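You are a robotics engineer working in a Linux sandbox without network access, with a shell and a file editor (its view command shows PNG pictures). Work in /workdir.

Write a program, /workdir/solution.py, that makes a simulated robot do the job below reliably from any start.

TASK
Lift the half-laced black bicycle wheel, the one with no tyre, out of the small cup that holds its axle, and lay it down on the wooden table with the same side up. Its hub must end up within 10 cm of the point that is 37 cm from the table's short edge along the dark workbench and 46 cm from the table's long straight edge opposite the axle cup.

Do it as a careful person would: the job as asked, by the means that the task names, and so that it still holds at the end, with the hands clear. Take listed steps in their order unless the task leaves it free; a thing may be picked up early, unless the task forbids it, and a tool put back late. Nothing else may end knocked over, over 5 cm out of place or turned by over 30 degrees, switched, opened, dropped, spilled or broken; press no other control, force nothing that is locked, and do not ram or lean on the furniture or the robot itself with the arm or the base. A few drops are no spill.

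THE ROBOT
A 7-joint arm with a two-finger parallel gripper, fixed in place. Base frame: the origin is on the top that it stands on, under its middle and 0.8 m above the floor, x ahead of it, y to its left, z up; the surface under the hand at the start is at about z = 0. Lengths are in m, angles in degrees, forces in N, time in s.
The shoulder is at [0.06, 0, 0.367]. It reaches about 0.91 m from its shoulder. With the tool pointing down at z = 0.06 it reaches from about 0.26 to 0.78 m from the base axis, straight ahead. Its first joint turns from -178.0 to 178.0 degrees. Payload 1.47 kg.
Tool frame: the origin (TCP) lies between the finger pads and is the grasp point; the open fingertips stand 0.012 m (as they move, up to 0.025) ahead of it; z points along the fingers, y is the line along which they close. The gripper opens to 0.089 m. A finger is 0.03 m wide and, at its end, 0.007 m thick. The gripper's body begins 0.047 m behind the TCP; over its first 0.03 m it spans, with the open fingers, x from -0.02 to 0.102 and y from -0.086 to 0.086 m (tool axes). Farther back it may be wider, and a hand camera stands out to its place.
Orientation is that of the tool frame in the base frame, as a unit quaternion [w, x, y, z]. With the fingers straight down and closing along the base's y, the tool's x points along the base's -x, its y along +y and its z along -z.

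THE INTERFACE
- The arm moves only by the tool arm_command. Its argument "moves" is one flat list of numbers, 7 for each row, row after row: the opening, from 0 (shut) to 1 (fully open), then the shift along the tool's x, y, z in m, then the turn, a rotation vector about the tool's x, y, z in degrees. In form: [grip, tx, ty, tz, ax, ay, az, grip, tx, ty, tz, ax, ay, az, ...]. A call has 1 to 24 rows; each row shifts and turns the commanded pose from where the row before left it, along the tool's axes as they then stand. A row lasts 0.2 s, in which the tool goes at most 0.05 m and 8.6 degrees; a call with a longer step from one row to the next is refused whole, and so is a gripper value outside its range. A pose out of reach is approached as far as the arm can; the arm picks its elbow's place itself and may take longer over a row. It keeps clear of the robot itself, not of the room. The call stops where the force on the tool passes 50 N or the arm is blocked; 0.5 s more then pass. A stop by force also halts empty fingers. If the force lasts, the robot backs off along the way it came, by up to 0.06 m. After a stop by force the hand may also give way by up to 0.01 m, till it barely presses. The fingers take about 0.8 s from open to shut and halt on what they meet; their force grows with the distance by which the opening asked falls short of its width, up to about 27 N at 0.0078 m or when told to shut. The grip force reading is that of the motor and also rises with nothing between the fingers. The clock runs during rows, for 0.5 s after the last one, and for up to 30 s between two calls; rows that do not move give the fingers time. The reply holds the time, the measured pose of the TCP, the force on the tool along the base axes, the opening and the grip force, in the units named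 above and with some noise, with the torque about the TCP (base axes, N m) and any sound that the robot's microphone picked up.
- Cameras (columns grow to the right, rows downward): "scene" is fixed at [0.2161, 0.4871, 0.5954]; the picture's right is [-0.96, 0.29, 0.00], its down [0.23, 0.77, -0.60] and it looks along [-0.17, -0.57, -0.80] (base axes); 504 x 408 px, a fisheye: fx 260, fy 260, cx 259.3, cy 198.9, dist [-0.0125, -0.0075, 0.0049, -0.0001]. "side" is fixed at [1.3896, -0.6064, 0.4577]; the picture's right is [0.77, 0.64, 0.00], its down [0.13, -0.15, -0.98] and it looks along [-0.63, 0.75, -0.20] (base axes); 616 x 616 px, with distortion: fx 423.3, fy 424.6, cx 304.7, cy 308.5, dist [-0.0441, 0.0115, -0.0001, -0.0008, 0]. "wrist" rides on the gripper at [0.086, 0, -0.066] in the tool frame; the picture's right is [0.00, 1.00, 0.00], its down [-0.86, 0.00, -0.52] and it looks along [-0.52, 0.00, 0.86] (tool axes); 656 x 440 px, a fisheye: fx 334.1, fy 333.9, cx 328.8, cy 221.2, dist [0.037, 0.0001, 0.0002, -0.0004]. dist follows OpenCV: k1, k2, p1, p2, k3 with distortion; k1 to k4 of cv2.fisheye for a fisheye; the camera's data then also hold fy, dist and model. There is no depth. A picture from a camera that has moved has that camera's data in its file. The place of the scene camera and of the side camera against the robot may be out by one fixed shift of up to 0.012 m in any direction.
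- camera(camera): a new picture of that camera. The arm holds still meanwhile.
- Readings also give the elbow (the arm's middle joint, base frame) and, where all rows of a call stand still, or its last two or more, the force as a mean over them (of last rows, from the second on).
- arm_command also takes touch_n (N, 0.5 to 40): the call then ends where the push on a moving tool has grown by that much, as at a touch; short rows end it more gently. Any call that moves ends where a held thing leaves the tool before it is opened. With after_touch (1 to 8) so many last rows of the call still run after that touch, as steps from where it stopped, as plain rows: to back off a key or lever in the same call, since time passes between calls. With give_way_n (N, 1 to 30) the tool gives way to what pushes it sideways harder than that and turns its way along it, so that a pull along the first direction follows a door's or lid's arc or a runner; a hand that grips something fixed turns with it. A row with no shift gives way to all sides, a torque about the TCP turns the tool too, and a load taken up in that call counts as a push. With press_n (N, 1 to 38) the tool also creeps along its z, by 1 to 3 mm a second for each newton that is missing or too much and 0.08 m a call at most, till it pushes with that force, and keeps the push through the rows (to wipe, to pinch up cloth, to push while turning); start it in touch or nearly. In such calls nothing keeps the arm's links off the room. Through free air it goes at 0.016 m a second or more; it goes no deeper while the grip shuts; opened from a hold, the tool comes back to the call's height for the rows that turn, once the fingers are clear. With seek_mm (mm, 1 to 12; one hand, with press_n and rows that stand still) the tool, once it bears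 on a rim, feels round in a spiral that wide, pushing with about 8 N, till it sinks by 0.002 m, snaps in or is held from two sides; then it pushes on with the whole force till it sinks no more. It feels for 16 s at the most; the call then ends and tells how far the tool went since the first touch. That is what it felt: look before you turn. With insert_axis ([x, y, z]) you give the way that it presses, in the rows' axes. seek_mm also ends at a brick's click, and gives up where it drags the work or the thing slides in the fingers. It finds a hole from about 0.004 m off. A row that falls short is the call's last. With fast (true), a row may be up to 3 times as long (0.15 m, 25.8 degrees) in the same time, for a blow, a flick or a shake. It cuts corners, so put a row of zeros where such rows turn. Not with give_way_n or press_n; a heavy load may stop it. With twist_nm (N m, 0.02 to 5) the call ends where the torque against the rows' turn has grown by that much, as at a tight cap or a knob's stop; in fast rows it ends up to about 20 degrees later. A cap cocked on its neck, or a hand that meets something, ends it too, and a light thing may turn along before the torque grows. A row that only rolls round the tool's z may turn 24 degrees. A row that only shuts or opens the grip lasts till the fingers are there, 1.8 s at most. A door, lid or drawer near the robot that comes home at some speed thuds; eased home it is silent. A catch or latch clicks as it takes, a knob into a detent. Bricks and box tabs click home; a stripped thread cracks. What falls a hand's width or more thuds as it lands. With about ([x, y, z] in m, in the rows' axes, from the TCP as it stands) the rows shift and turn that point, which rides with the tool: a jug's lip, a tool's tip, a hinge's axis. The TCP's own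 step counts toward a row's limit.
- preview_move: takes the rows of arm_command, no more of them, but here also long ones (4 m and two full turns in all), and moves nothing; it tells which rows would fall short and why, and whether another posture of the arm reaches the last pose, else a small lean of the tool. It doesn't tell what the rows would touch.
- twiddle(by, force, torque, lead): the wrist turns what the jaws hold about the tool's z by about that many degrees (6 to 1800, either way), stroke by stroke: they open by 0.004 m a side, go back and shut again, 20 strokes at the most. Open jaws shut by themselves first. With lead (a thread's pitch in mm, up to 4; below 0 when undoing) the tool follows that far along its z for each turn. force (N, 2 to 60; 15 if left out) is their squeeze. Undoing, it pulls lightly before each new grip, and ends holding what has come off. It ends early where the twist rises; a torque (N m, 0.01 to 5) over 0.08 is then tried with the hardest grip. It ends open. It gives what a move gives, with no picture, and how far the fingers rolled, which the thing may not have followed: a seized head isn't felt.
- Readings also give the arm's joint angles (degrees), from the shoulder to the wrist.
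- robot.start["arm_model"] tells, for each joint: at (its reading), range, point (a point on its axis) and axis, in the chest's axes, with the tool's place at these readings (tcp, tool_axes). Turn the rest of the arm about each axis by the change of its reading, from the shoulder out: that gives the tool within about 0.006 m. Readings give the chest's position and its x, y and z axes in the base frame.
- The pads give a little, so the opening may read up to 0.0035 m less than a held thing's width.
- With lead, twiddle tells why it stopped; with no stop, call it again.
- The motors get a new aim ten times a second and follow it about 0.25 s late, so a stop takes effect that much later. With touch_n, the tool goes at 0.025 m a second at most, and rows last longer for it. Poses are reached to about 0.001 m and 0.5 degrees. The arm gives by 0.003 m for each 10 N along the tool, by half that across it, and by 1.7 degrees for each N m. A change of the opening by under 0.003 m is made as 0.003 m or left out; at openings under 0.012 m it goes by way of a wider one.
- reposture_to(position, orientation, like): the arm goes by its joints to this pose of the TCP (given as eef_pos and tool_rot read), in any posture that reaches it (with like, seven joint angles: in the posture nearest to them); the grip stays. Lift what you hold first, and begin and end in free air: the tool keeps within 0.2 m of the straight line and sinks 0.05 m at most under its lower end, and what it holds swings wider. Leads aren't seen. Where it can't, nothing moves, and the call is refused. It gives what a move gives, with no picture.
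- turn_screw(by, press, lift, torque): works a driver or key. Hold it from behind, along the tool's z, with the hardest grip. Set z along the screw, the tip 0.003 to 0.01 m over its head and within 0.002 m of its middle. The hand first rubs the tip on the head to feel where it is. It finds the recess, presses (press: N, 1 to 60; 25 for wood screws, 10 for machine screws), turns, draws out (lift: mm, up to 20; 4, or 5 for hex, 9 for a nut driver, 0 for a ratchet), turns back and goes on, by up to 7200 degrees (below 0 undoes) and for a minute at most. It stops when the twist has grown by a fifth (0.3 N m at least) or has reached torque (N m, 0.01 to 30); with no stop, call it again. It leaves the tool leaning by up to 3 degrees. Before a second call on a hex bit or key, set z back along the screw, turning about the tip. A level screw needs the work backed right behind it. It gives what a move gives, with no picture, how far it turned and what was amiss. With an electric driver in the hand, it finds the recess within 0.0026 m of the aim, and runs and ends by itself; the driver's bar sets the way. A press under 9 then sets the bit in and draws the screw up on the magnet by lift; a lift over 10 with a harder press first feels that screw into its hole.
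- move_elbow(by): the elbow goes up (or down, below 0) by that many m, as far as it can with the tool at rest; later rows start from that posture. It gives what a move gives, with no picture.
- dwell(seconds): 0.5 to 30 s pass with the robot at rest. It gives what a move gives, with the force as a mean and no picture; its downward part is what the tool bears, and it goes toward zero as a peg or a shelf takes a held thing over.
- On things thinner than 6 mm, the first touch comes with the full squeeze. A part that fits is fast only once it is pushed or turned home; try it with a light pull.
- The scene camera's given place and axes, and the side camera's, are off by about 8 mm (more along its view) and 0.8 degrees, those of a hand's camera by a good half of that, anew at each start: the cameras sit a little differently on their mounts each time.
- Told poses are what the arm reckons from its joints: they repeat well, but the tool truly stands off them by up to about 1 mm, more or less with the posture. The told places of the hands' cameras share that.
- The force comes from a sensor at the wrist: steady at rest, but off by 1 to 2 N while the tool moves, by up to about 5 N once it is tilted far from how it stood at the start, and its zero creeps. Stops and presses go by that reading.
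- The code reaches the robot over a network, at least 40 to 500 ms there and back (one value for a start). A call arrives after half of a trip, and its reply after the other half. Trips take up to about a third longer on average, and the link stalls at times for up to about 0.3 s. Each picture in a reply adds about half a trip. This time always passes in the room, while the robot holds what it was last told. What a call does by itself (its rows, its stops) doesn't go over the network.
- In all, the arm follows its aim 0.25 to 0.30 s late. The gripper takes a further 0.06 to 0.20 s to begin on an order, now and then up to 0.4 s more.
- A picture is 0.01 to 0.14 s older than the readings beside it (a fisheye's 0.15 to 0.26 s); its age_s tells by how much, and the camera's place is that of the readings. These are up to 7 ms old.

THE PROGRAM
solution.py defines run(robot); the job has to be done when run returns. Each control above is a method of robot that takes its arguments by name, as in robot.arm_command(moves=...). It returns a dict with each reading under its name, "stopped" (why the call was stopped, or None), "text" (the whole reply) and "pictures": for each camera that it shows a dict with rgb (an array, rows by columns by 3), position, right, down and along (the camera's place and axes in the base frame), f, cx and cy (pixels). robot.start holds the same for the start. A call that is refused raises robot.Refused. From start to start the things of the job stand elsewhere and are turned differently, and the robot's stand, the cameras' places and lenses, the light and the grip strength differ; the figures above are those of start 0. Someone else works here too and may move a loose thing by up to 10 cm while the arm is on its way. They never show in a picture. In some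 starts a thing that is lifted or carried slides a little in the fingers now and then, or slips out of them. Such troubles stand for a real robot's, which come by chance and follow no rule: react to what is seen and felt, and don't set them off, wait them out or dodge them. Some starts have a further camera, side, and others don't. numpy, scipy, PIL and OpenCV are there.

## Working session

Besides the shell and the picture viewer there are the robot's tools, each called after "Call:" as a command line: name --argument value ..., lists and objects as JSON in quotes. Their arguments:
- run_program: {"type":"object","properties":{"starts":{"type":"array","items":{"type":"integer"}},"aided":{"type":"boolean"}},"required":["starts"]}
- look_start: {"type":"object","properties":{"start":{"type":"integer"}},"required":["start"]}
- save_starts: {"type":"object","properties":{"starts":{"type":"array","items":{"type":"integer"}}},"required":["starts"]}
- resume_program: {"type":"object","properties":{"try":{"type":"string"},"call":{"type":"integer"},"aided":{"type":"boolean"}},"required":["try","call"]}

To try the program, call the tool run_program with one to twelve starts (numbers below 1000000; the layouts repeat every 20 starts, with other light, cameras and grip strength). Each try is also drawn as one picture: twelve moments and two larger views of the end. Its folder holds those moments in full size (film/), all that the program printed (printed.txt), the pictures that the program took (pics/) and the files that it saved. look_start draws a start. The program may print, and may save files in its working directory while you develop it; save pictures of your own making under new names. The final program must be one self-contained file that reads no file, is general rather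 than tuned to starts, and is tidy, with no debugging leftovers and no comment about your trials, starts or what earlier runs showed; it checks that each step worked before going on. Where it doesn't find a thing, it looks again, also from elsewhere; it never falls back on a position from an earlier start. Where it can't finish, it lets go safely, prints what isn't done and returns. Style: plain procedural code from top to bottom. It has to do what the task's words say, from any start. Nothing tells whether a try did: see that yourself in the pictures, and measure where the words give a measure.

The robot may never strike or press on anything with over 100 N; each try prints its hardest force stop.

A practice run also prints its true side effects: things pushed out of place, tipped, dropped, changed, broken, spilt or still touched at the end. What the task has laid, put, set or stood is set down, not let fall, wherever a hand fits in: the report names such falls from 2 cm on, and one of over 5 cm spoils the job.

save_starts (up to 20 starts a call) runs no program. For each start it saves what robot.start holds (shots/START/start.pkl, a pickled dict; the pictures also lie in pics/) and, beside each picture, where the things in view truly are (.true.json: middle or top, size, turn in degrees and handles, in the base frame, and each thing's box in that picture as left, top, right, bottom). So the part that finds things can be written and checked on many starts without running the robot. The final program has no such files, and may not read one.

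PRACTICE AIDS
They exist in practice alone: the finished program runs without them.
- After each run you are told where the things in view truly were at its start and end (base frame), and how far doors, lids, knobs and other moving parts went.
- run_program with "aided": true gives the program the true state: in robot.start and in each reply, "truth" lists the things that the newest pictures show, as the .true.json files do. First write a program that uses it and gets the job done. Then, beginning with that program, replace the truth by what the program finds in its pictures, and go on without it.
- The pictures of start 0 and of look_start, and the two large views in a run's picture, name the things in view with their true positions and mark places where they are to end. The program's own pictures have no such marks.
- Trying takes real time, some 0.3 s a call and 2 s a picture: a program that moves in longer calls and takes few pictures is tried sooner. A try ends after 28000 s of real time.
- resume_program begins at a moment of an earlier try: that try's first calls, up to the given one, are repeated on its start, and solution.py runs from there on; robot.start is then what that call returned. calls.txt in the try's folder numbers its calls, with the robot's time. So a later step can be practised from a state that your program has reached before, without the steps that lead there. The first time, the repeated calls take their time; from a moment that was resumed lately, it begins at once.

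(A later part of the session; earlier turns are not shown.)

View /workdir/my/m_wrist0.png

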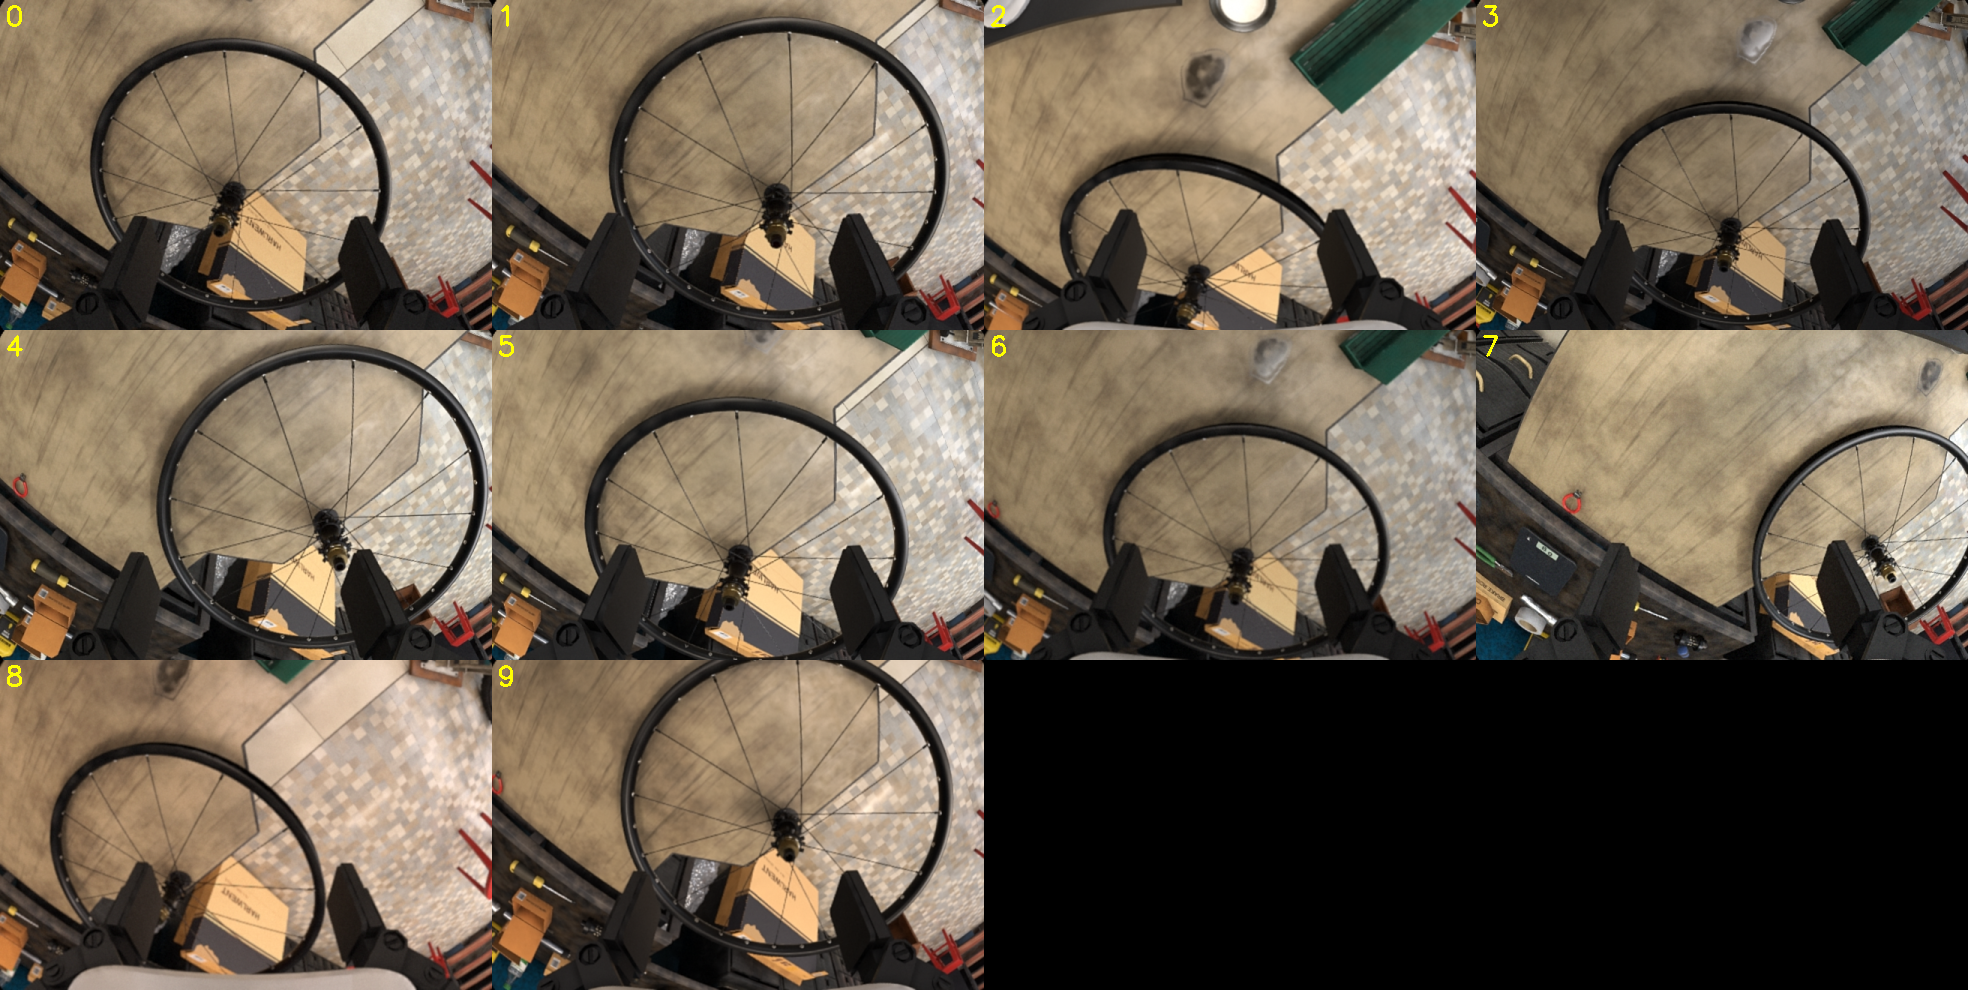

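View /workdir/my/m_wrist1.png

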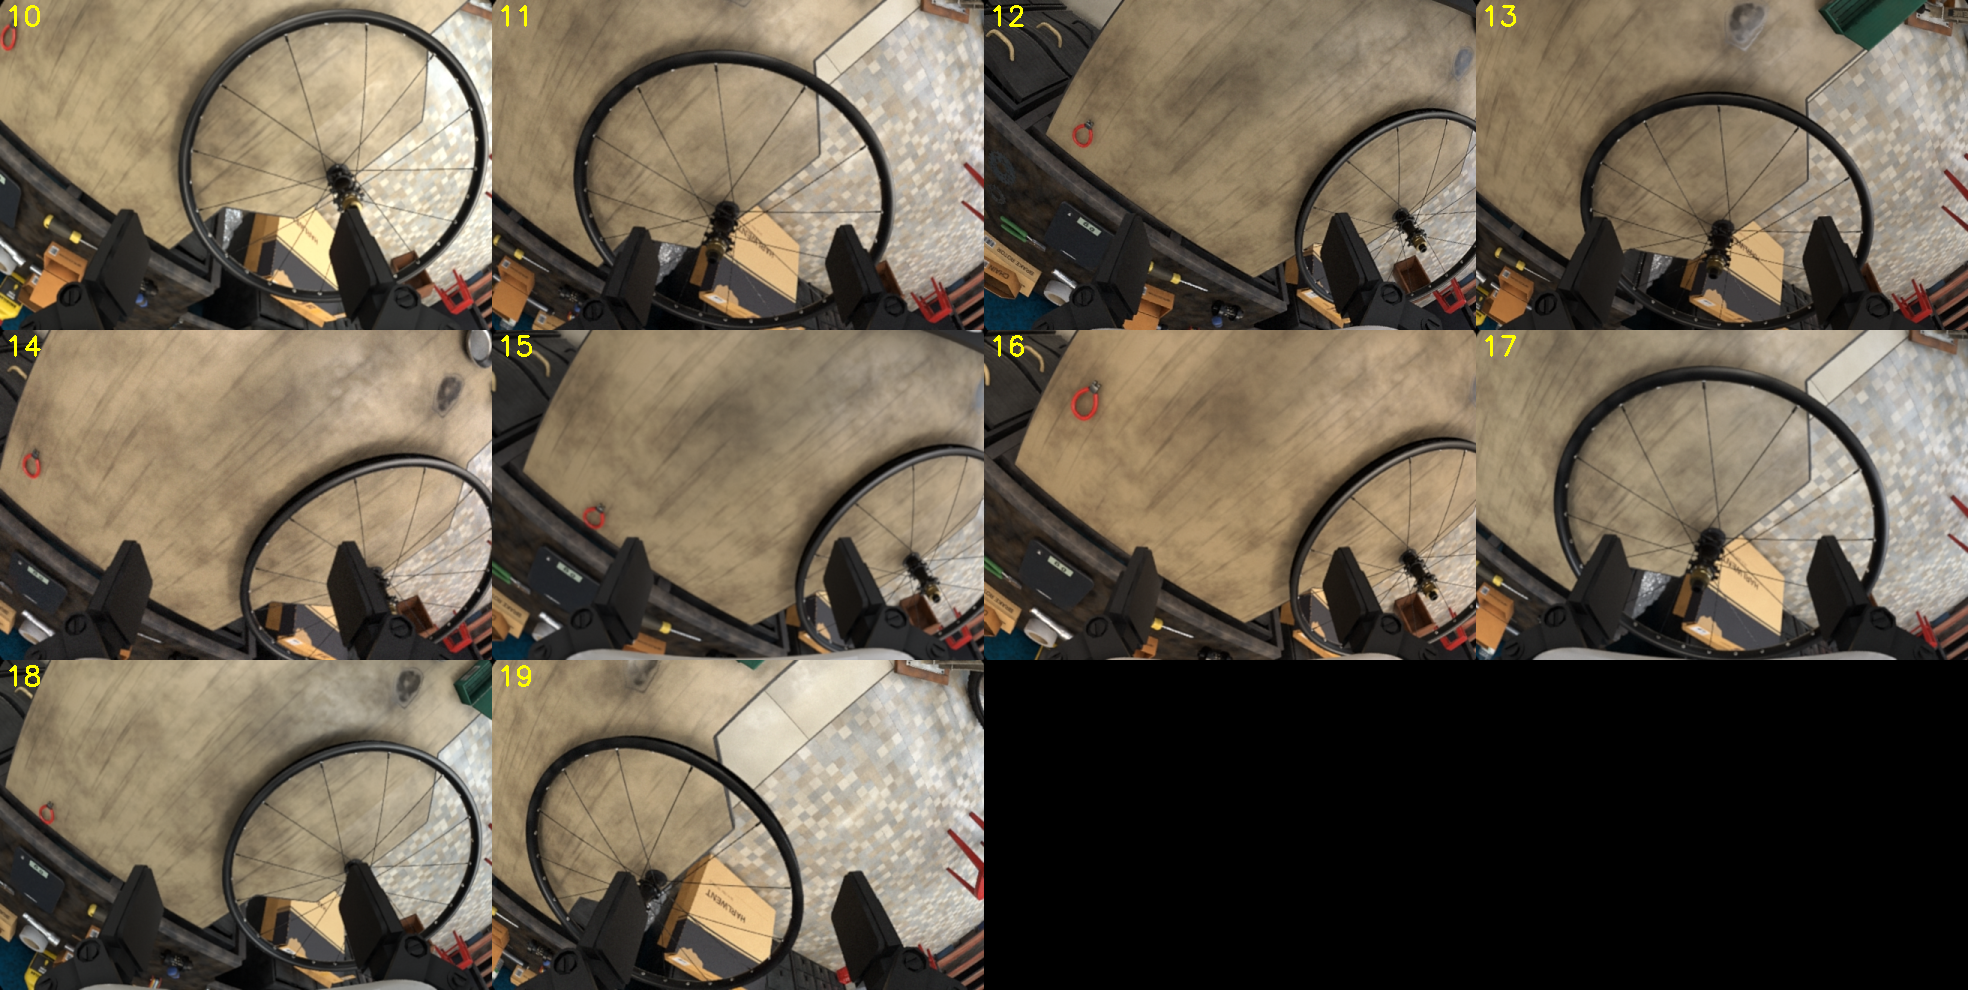

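View /workdir/my/m_side0.png

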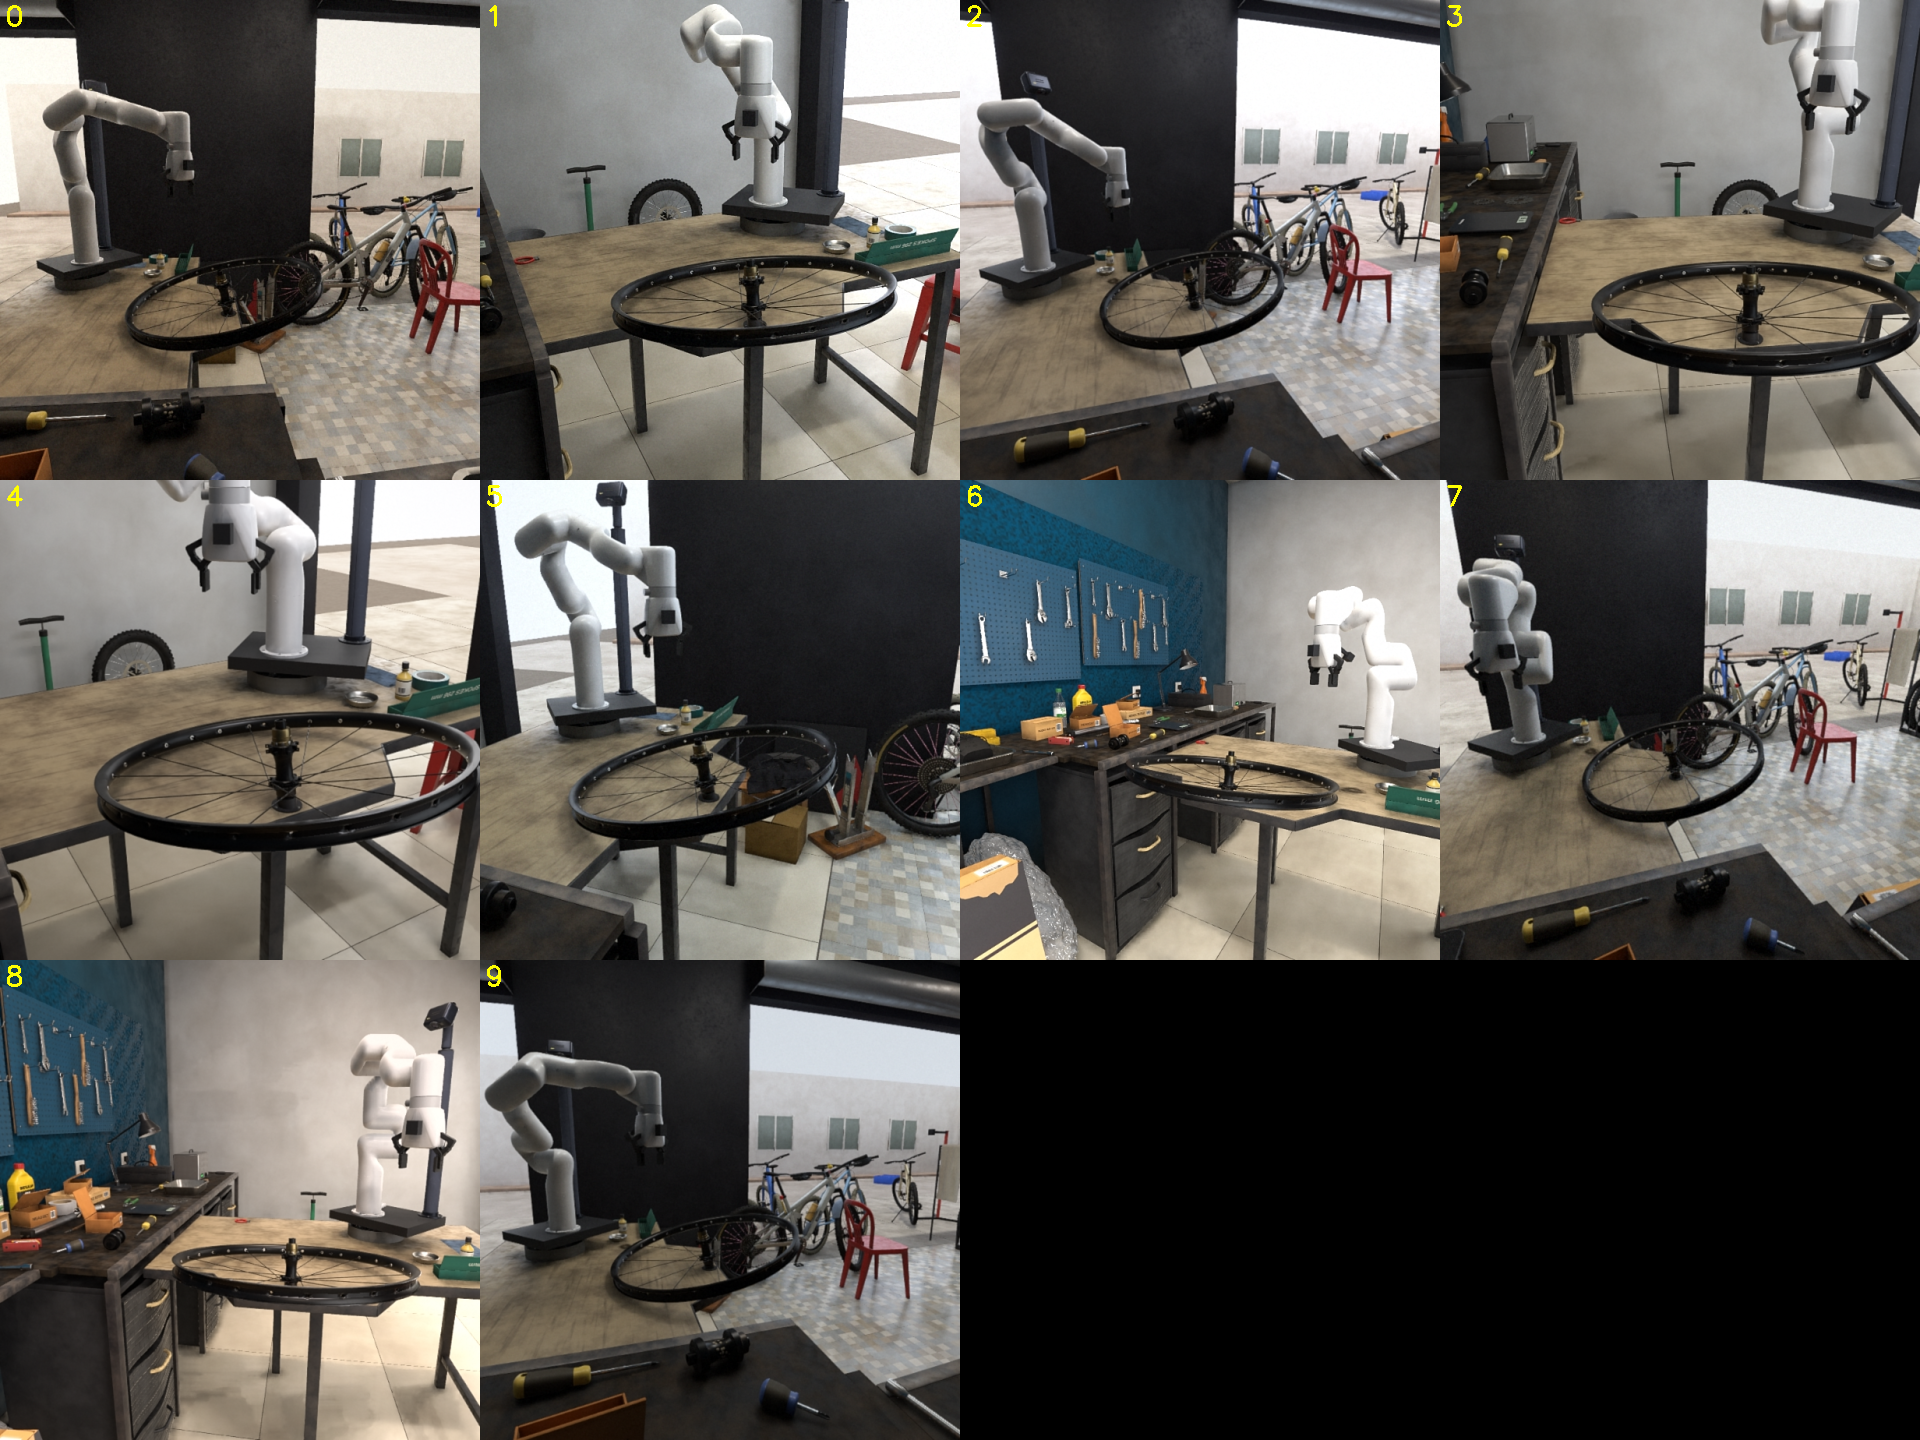

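View /workdir/my/m_scene0.png

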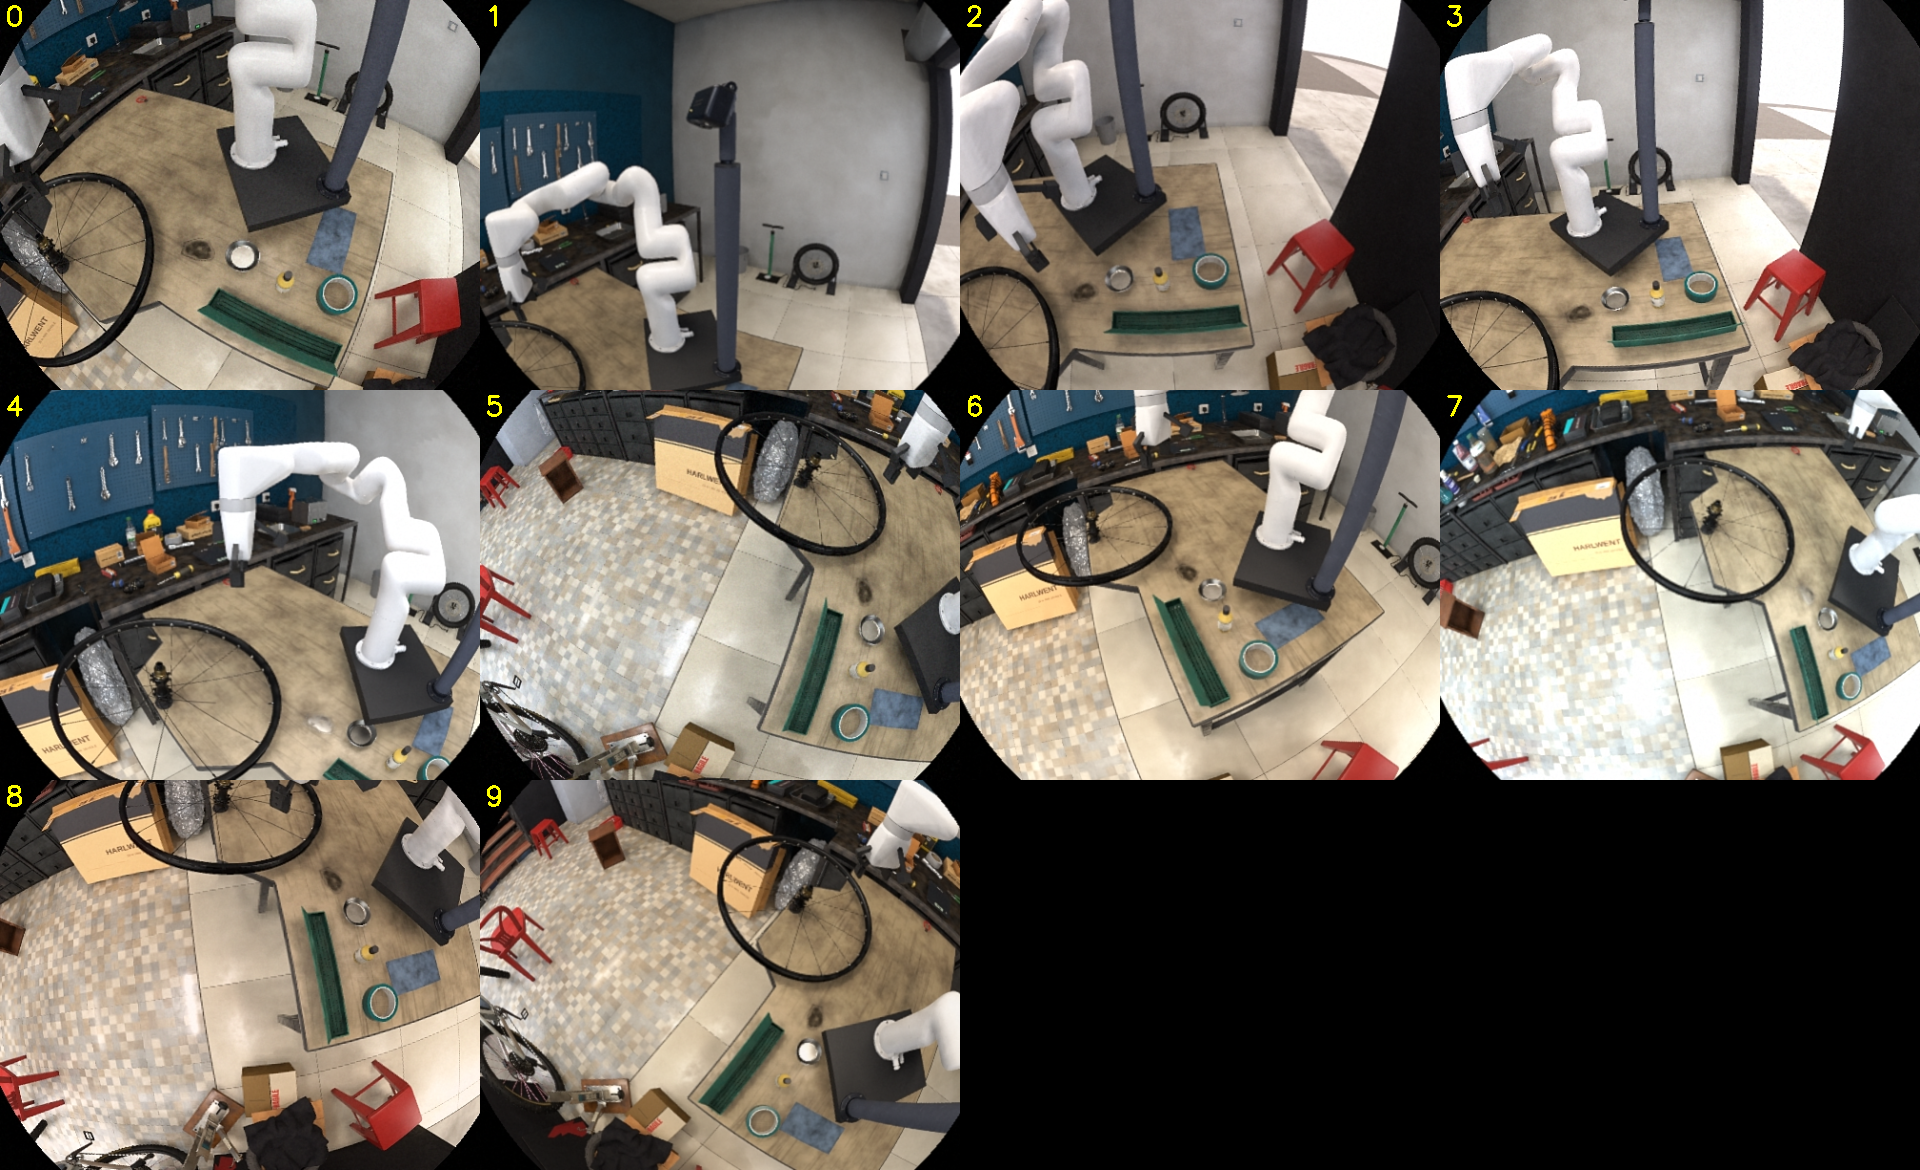

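```bash
cd /workdir; cat > my/lib_motion.py <<'E'
import numpy as np, pickle
from scipy.spatial.transform import Rotation as Rot
def pose(r):
    w,x,y,z=r['tool_rot']
    return np.array(r['eef_pos'],float),Rot.from_quat([x,y,z,w]).as_matrix()
def quat(R):
    x,y,z,w=Rot.from_matrix(R).as_quat(); return [float(w),float(x),float(y),float(z)]
def frame(z,xh):
    z=np.array(z,float);z/=np.linalg.norm(z);x=np.array(xh,float);x=x-z*(x@z);x/=np.linalg.norm(x)
    return np.column_stack([x,np.cross(z,x),z])
def rows(p0,R0,p1,R1,grip,step=0.04,turn=8.0):
    rv=Rot.from_matrix(R0.T@R1).as_rotvec()
    n=int(max(1,np.ceil(np.linalg.norm(p1-p0)/step),np.ceil(np.degrees(np.linalg.norm(rv))/turn)))
    out=[]
    for i in range(n):
        R=R0@Rot.from_rotvec(rv*i/n).as_matrix()
        out.append([grip,*(R.T@(p1-p0)/n),*np.degrees(rv/n)])
    return out
def go(robot,r,p1,R1,grip=1.0,step=0.04,turn=8.0,**kw):
    p0,R0=pose(r)
    rs=rows(p0,R0,np.array(p1,float),R1,grip,step,turn)
    for i in range(0,len(rs),24):
        r=robot.arm_command(moves=[float(v) for row in rs[i:i+24] for v in row],**kw)
        if r['stopped']: print('STOP',r['stopped']);break
    p,R=pose(r)
    print('go',np.round(p1,3),'err',np.round(p-p1,4),round(np.degrees(Rot.from_matrix(R.T@R1).magnitude()),2),r['joint angles'],r['force'],list(r['pictures']) if r.get('pictures') else None)
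    return r
E
cat my/lib_motion.py > solution.py; cat >> solution.py <<'E'
def run(robot):
    r=robot.start
    print(r['truth'])
    w=[t for t in r['truth'] if t['name']=='bicycle wheel'][0]
    c=np.array(w['centre'])
    def az(a): return [np.cos(np.radians(a)),np.sin(np.radians(a)),0]
    D=[0,0,-1]
    def shot():
        q=robot.camera(camera='wrist'); return q
    r=go(robot,r,[0.45,0.1,0.5],frame(D,az(180))); print(r['text']); q=shot(); print(q['text'], q.keys())
    r=go(robot,r,[0.42,-0.05,0.5],frame(D,az(135))); shot()
    r=go(robot,r,[0.35,-0.2,0.5],frame(D,az(90))); shot()
    r=go(robot,r,[0.3,-0.25,0.5],frame(D,az(45))); shot()
    r=go(robot,r,[0.4,-0.1,0.5],frame(D,az(0))); shot()
    r=go(robot,r,[0.5,0.0,0.45],frame(D,az(90))); shot()
    r=go(robot,r,c+[0,0,0.25],frame(D,az(90))); shot()
    r=go(robot,r,c+[-0.01,0,0.14],frame(D,az(90))); shot()
    r=go(robot,r,c+[-0.01,0,0.14],frame(D,az(135))); shot()
    r=go(robot,r,c+[-0.1,0,0.14],frame([0.4,0,-1],az(160))); shot()
    r=go(robot,r,c+[-0.08,0.03,0.08],frame([0.7,-0.2,-1],az(160))); shot()
    r=go(robot,r,c+[-0.08,0.03,0.25],frame(D,az(135)))
    robot.camera(camera='side')
E
```

```text
(no output)
```

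Call:
run_program --starts '[0]' --aided true

```text
start 0: the program ran to its end; ended at 31 s after 24 calls; force stops 0; side effects: none; picture: runs/003_start0/film.png
truly, at the start (base frame, m): bicycle wheel middle [0.69, 0.15, 0.077], turned -64.0 degrees; lacing table top [0.262, -0.064, 0.0], turned -45.0 degrees
truly, at the end (base frame, m): bicycle wheel middle [0.69, 0.15, 0.077], turned -64.0 degrees; lacing table top [0.262, -0.064, 0.0], turned -45.0 degrees
[{'name': 'bicycle wheel', 'centre': [0.69, 0.15, 0.077], 'size': [0.635, 0.635, 0.148], 'yaw': -64.0, 'tilt': 11, 'foot_top_z': [-0.073, 0.227]}, {'name': 'lacing table', 'top': [0.262, -0.064, 0.0], 'size': [1.22, 0.7], 'yaw': -45.0}]
go [0.45 0.1  0.5 ] err [-0.0003  0.     -0.0004] 0.26 [61.8, -17.8, -38.3, 102.2, -10.9, 91.7, -155.5] [-0.1, 0.2, -0.2] None
time_s: 1.5
eef_pos: [0.4497, 0.1, 0.4996]
tool_rot: [0.002, 0.0, 1.0, 0.001]
force: [-0.1, 0.2, -0.2]
torque: [-0.04, 0.01, 0.01]
opening: 0.0888
grasp_force: 0.2
joint angles: [61.8, -17.8, -38.3, 102.2, -10.9, 91.7, -155.5]
elbow: [0.0651, -0.0602, 0.6591]
joints allow a turn about the tool's z of: [340.0, -20.0]
chest position: [0.0, 0.0001, 0.367]
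chest axes: [[1.0, 0.0, 0.0], [0.0, 1.0, 0.0], [0.0, 0.0, 1.0]]
taken dict_keys(['stopped', 'text', 'taken', 'truth', 'pictures'])
go [ 0.42 -0.05  0.5 ] err [-0.0003  0.0002  0.0012] 0.16 [46.0, -28.3, -38.2, 107.7, -17.2, 95.2, -125.2] [-0.1, 0.3, 0.2] None
go [ 0.35 -0.2   0.5 ] err [ 0.     -0.0002 -0.0002] 0.3 [26.6, -34.0, -40.7, 109.3, -21.7, 97.4, -101.6] [0.2, 0.1, 0.0] None
go [ 0.3  -0.25  0.5 ] err [ 0.0008 -0.0004 -0.0002] 0.12 [12.3, -34.0, -38.8, 110.2, -20.6, 97.1, -69.1] [0.2, 0.2, 0.1] None
go [ 0.4 -0.1  0.5] err [-0.0002  0.      0.0009] 0.41 [6.8, -23.7, -17.1, 110.3, -6.8, 92.1, -9.1] [0.0, 0.2, 0.3] None
go [0.5  0.   0.45] err [-0.0012  0.001  -0.0009] 0.4 [23.2, -8.1, -21.0, 105.0, -3.2, 82.7, -87.4] [0.1, 0.1, -0.1] None
go [0.69  0.15  0.327] err [0.0002 0.0018 0.0023] 0.55 [24.0, 38.6, -17.3, 63.5, 11.0, 79.1, -82.2] [-0.2, 0.1, 0.2] None
go [0.68  0.15  0.217] err [-0.0012  0.0001 -0.0003] 0.4 [24.7, 39.8, -15.5, 80.2, 11.5, 61.7, -82.8] [0.0, 0.0, -0.2] None
go [0.68  0.15  0.217] err [ 0.0009  0.0002 -0.001 ] 0.21 [19.6, 39.5, -8.3, 79.6, 5.9, 61.4, -124.5] [-0.1, 0.0, 0.1] None
go [0.59  0.15  0.217] err [-0.0008 -0.0003 -0.    ] 0.15 [27.1, 13.4, -10.8, 128.1, -12.7, 18.3, -130.1] [0.8, 0.3, -0.2] None
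go [0.61  0.18  0.157] err [ 0.0005 -0.0006  0.0004] 0.43 [60.0, 33.0, -43.0, 124.8, -40.3, 2.5, -91.8] [1.3, 1.2, 0.2] None
go [0.61  0.18  0.327] err [-0.0008  0.0018  0.0002] 0.4 [28.9, 21.6, -12.8, 89.2, 4.8, 69.8, -120.1] [-0.3, 0.0, 0.6] None
```

```bash
cd /workdir; ls runs/003_start0 runs/003_start0/pics; cat runs/003_start0/calls.txt | cut -c1-150 | head; cat > my/mont2.py <<'E'
import sys,glob,cv2,numpy as np
d=sys.argv[1]; out=sys.argv[2]; cols=int(sys.argv[3]) if len(sys.argv)>3 else 3
sc=float(sys.argv[4]) if len(sys.argv)>4 else 1
fs=sorted(glob.glob(d+'/pics/*wrist.png'))
ims=[]
for f in fs:
    im=cv2.imread(f); im=cv2.resize(im,None,fx=sc,fy=sc,interpolation=cv2.INTER_AREA); cv2.putText(im,f.split('/')[-1][:3],(5,25),0,0.8,(0,255,255),2); ims.append(im)
while len(ims)%cols: ims.append(np.zeros_like(ims[0]))
cv2.imwrite(out,np.vstack([np.hstack(ims[i:i+cols]) for i in range(0,len(ims),cols)]))
E
python3 my/mont2.py runs/003_start0 my/a.png
```

```text
runs/003_start0:
calls.txt
film
film.png
pics
printed.txt
solution.py

runs/003_start0/pics:
000_scene.json
000_scene.png
000_side.json
000_side.png
000_wrist.json
000_wrist.png
002_wrist.json
002_wrist.png
004_wrist.json
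004_wrist.png
007_wrist.json
007_wrist.png
009_wrist.json
009_wrist.png
011_wrist.json
011_wrist.png
014_wrist.json
014_wrist.png
017_wrist.json
017_wrist.png
019_wrist.json
019_wrist.png
022_wrist.json
022_wrist.png
024_wrist.json
024_wrist.png
026_wrist.json
026_wrist.png
029_side.json
029_side.png
1 1.5 s arm_command
2 1.8 s camera
3 3.9 s arm_command
4 4.1 s camera
5 6.3 s arm_command
6 6.5 s camera
7 8.6 s arm_command
8 8.9 s camera
9 11.0 s arm_command
10 11.4 s camera
```

View /workdir/my/a.png

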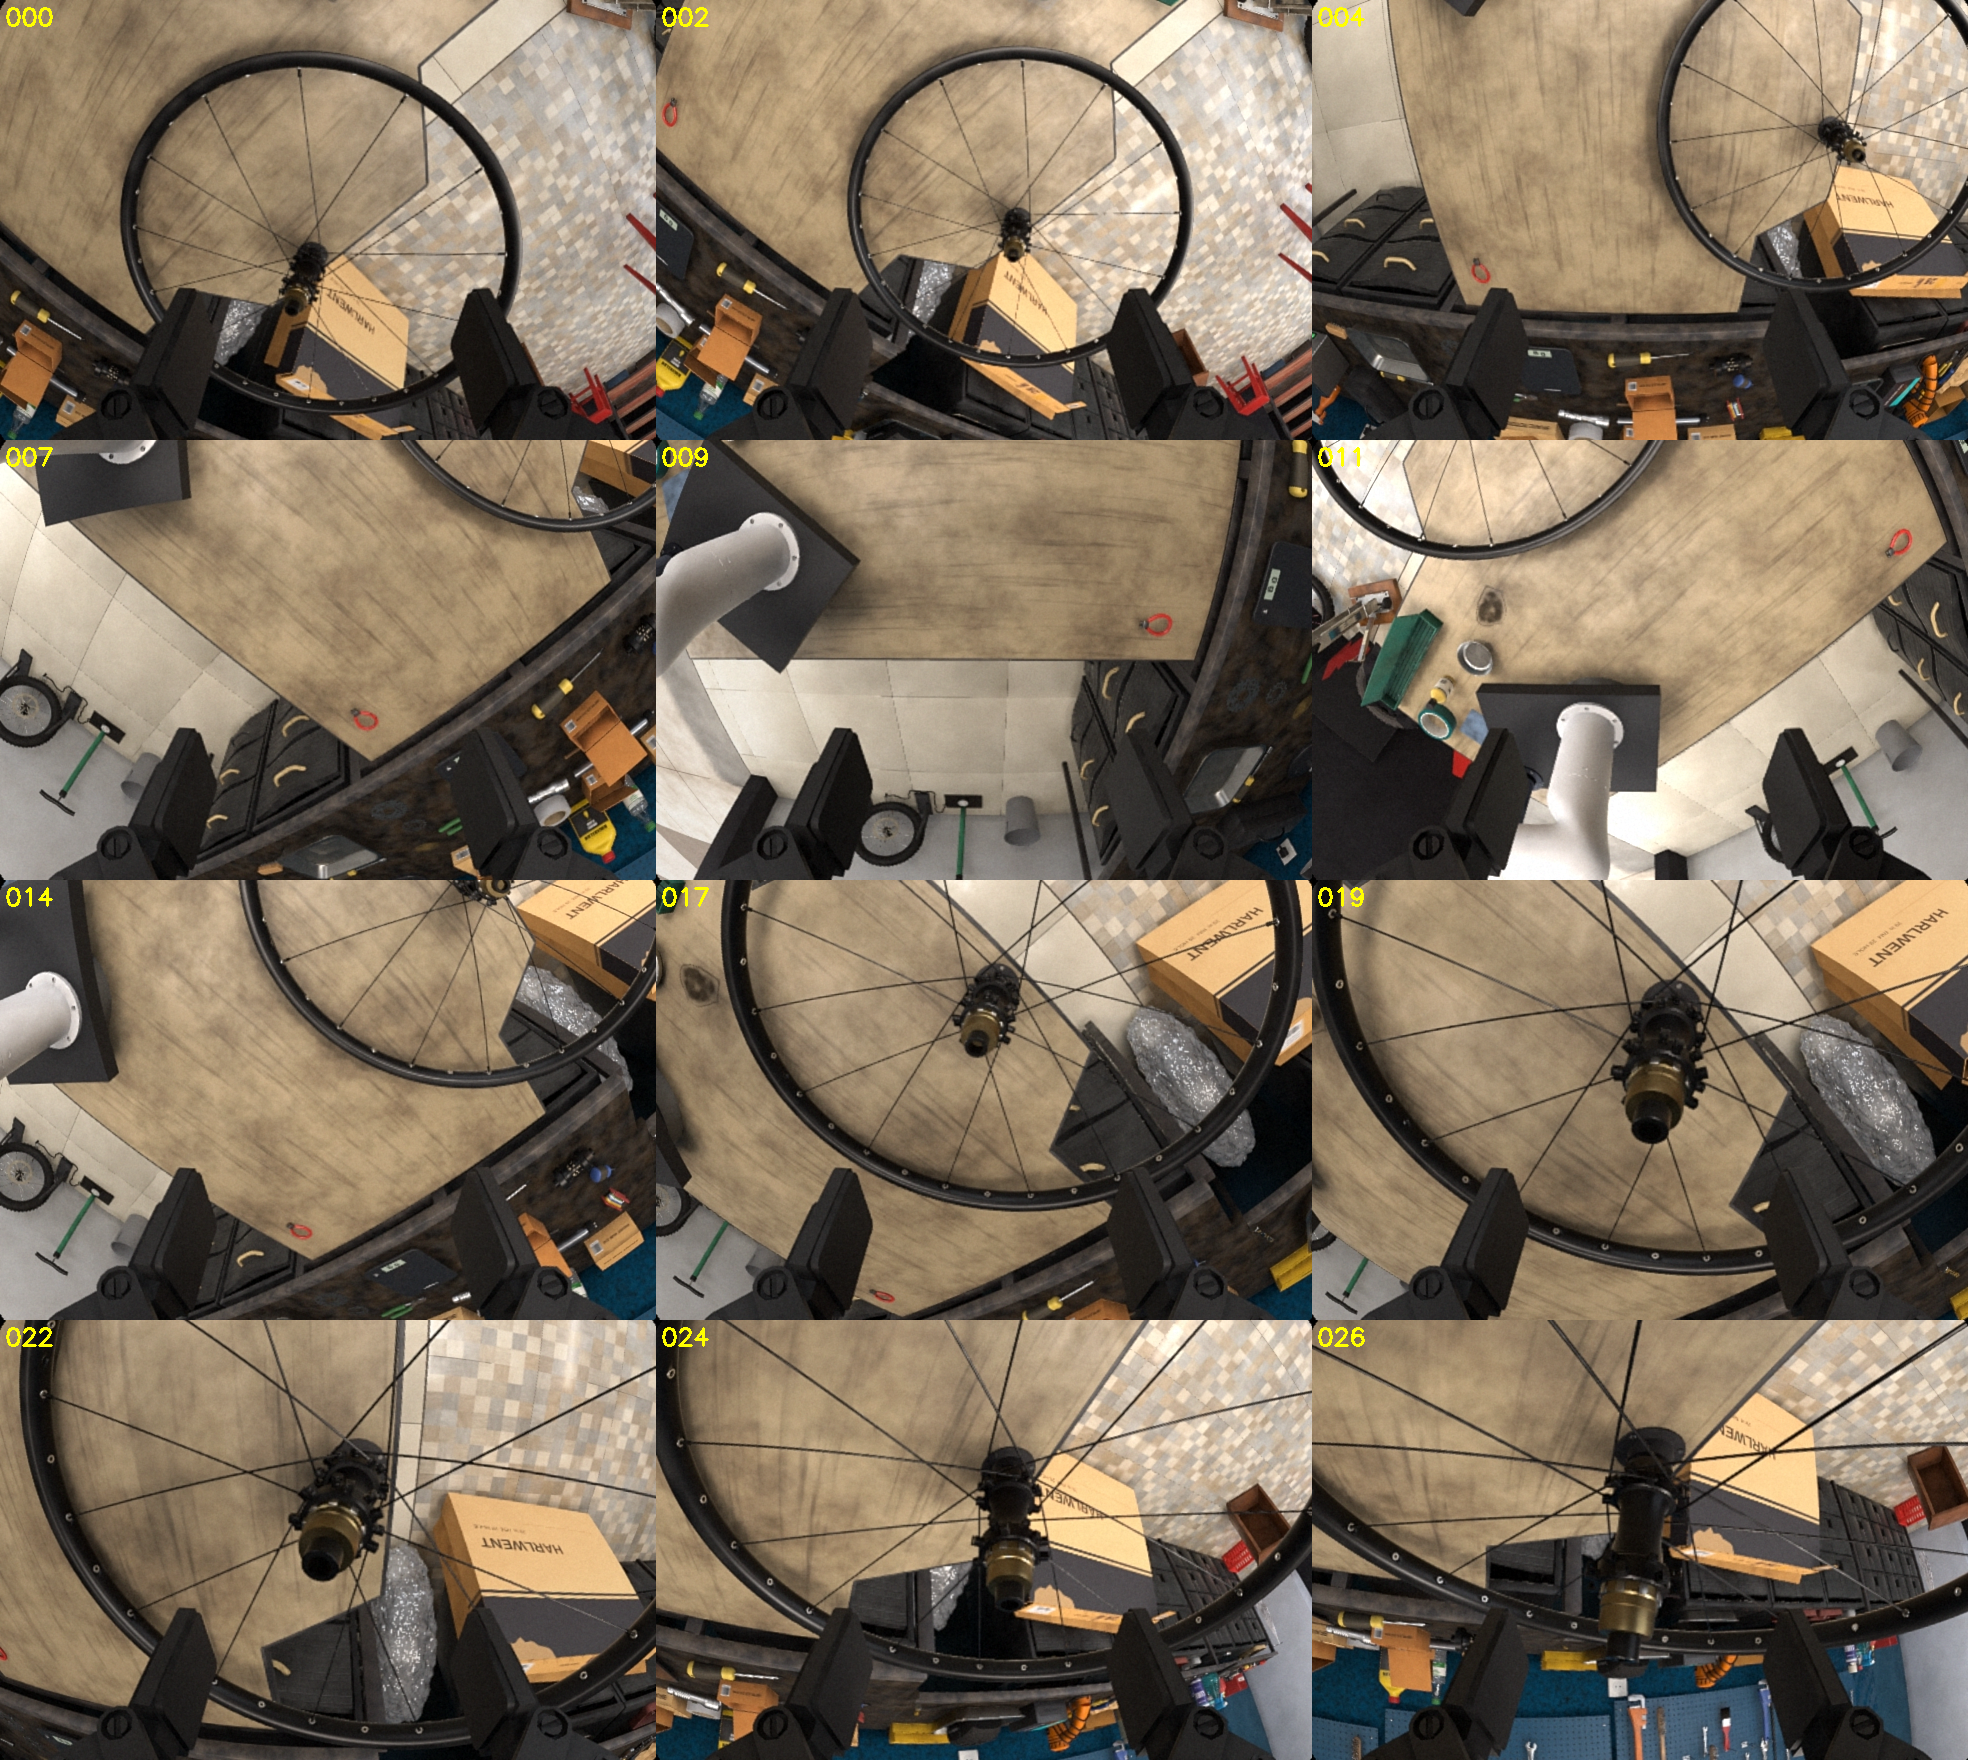

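```bash
cd /workdir; cat > my/geo.py <<'E'
import numpy as np, cv2, json, glob
def load(f):
    p=json.load(open(f.replace('.png','.json')))
    for k in ('position','right','down','along','dist'): p[k]=np.array(p[k],float)
    p['rgb']=cv2.imread(f)[:,:,::-1].copy()
    return p
def project(p,P):
    d=np.asarray(P,float)-p['position']
    x,y,z=d@p['right'],d@p['down'],d@p['along']
    r=np.hypot(x,y)+1e-12; th=np.arctan2(r,z); k=p['dist']
    if p['model']=='fisheye':
        t2=th*th; s=th*(1+t2*(k[0]+t2*(k[1]+t2*(k[2]+t2*k[3]))))/r
        return np.stack([p['cx']+p['f']*s*x,p['cy']+p['fy']*s*y],-1)
    a,b=x/z,y/z; r2=a*a+b*b; s=1+r2*(k[0]+r2*(k[1]+r2*k[4]))
    return np.stack([p['cx']+p['f']*(a*s+2*k[2]*a*b+k[3]*(r2+2*a*a)),p['cy']+p['fy']*(b*s+k[2]*(r2+2*b*b)+2*k[3]*a*b)],-1)
def rays(p,uv):
    uv=np.asarray(uv,float); a=(uv[...,0]-p['cx'])/p['f']; b=(uv[...,1]-p['cy'])/p['fy']
    rd=np.hypot(a,b)+1e-12; th=rd.copy(); k=p['dist']
    for _ in range(8):
        t2=th*th; th=rd/(1+t2*(k[0]+t2*(k[1]+t2*(k[2]+t2*k[3]))))
    s=np.sin(th)/rd
    return (a*s)[...,None]*p['right']+(b*s)[...,None]*p['down']+np.cos(th)[...,None]*p['along']
def tri(obs):
    A=np.zeros((3,3));b=np.zeros(3)
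    for p,uv in obs:
        d=rays(p,np.array(uv,float));M=np.eye(3)-np.outer(d,d);A+=M;b+=M@p['position']
    X=np.linalg.solve(A,b)
    return X,[np.round(project(p,X)-uv,1) for p,uv in obs]
def circle(c,n,r,m=200):
    n=np.array(n,float);n/=np.linalg.norm(n);a=np.cross(n,[0,1,0]);a/=np.linalg.norm(a);b=np.cross(n,a)
    t=np.linspace(0,2*np.pi,m,endpoint=False)[:,None]
    return c+r*(np.cos(t)*a+np.sin(t)*b)
E
cat > my/t1.py <<'E'
import sys; sys.path.insert(0,'my')
from geo import *
d='runs/003_start0/pics/'
ims=[]
for n,c in (('017',(325,125)),('019',(350,185)),('022',(335,190)),('024',(352,210)),('026',(330,235))):
    p=load(d+n+'_wrist.png'); x,y=c
    x0,y0=x-65,max(y-130,0)
    im=p['rgb'][y0:y0+260,x0:x0+130]
    im=(255*(im/255.)**0.55).astype(np.uint8)
    im=cv2.resize(im[:,:,::-1],None,fx=3,fy=3,interpolation=cv2.INTER_CUBIC); cv2.putText(im,f'{n} {x0},{y0}',(5,20),0,0.7,(0,0,255),2); ims.append(im)
cv2.imwrite('my/a.png',np.hstack(ims))
# ortho
xs=np.arange(-0.3,1.1,0.002); ys=np.arange(0.6,-0.9,-0.002)
G=np.stack(np.meshgrid(xs,ys),-1); G=np.dstack([G,np.zeros(G.shape[:2])])
ims=[]
for n in ('002','004','007','009'):
    p=load(d+n+'_wrist.png'); uv=project(p,G).astype(np.float32)
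    im=cv2.remap(p['rgb'][:,:,::-1].copy(),uv[...,0],uv[...,1],cv2.INTER_LINEAR)
    u=np.array([.7071,-.7071]);v=np.array([.7071,.7071]);c=np.array([.262,-.064])
    P=np.array([c+a*.61*u+b*.35*v for a,b in((1,1),(1,-1),(-1,-1),(-1,1))])
    px=lambda P:np.stack([(P[...,0]+.3)/.002,(0.6-P[...,1])/.002],-1).round().astype(np.int32)
    for q in px(P): cv2.circle(im,tuple(int(t) for t in q),3,(0,0,255),1)
    cv2.circle(im,tuple(int(t) for t in px(np.array([.509,-.17]))),159,(0,255,0),1)
    ims.append(im)
cv2.imwrite('my/b.png',np.vstack([np.hstack(ims[:2]),np.hstack(ims[2:])]))
E
python3 my/t1.py
```

```text
(no output)
```

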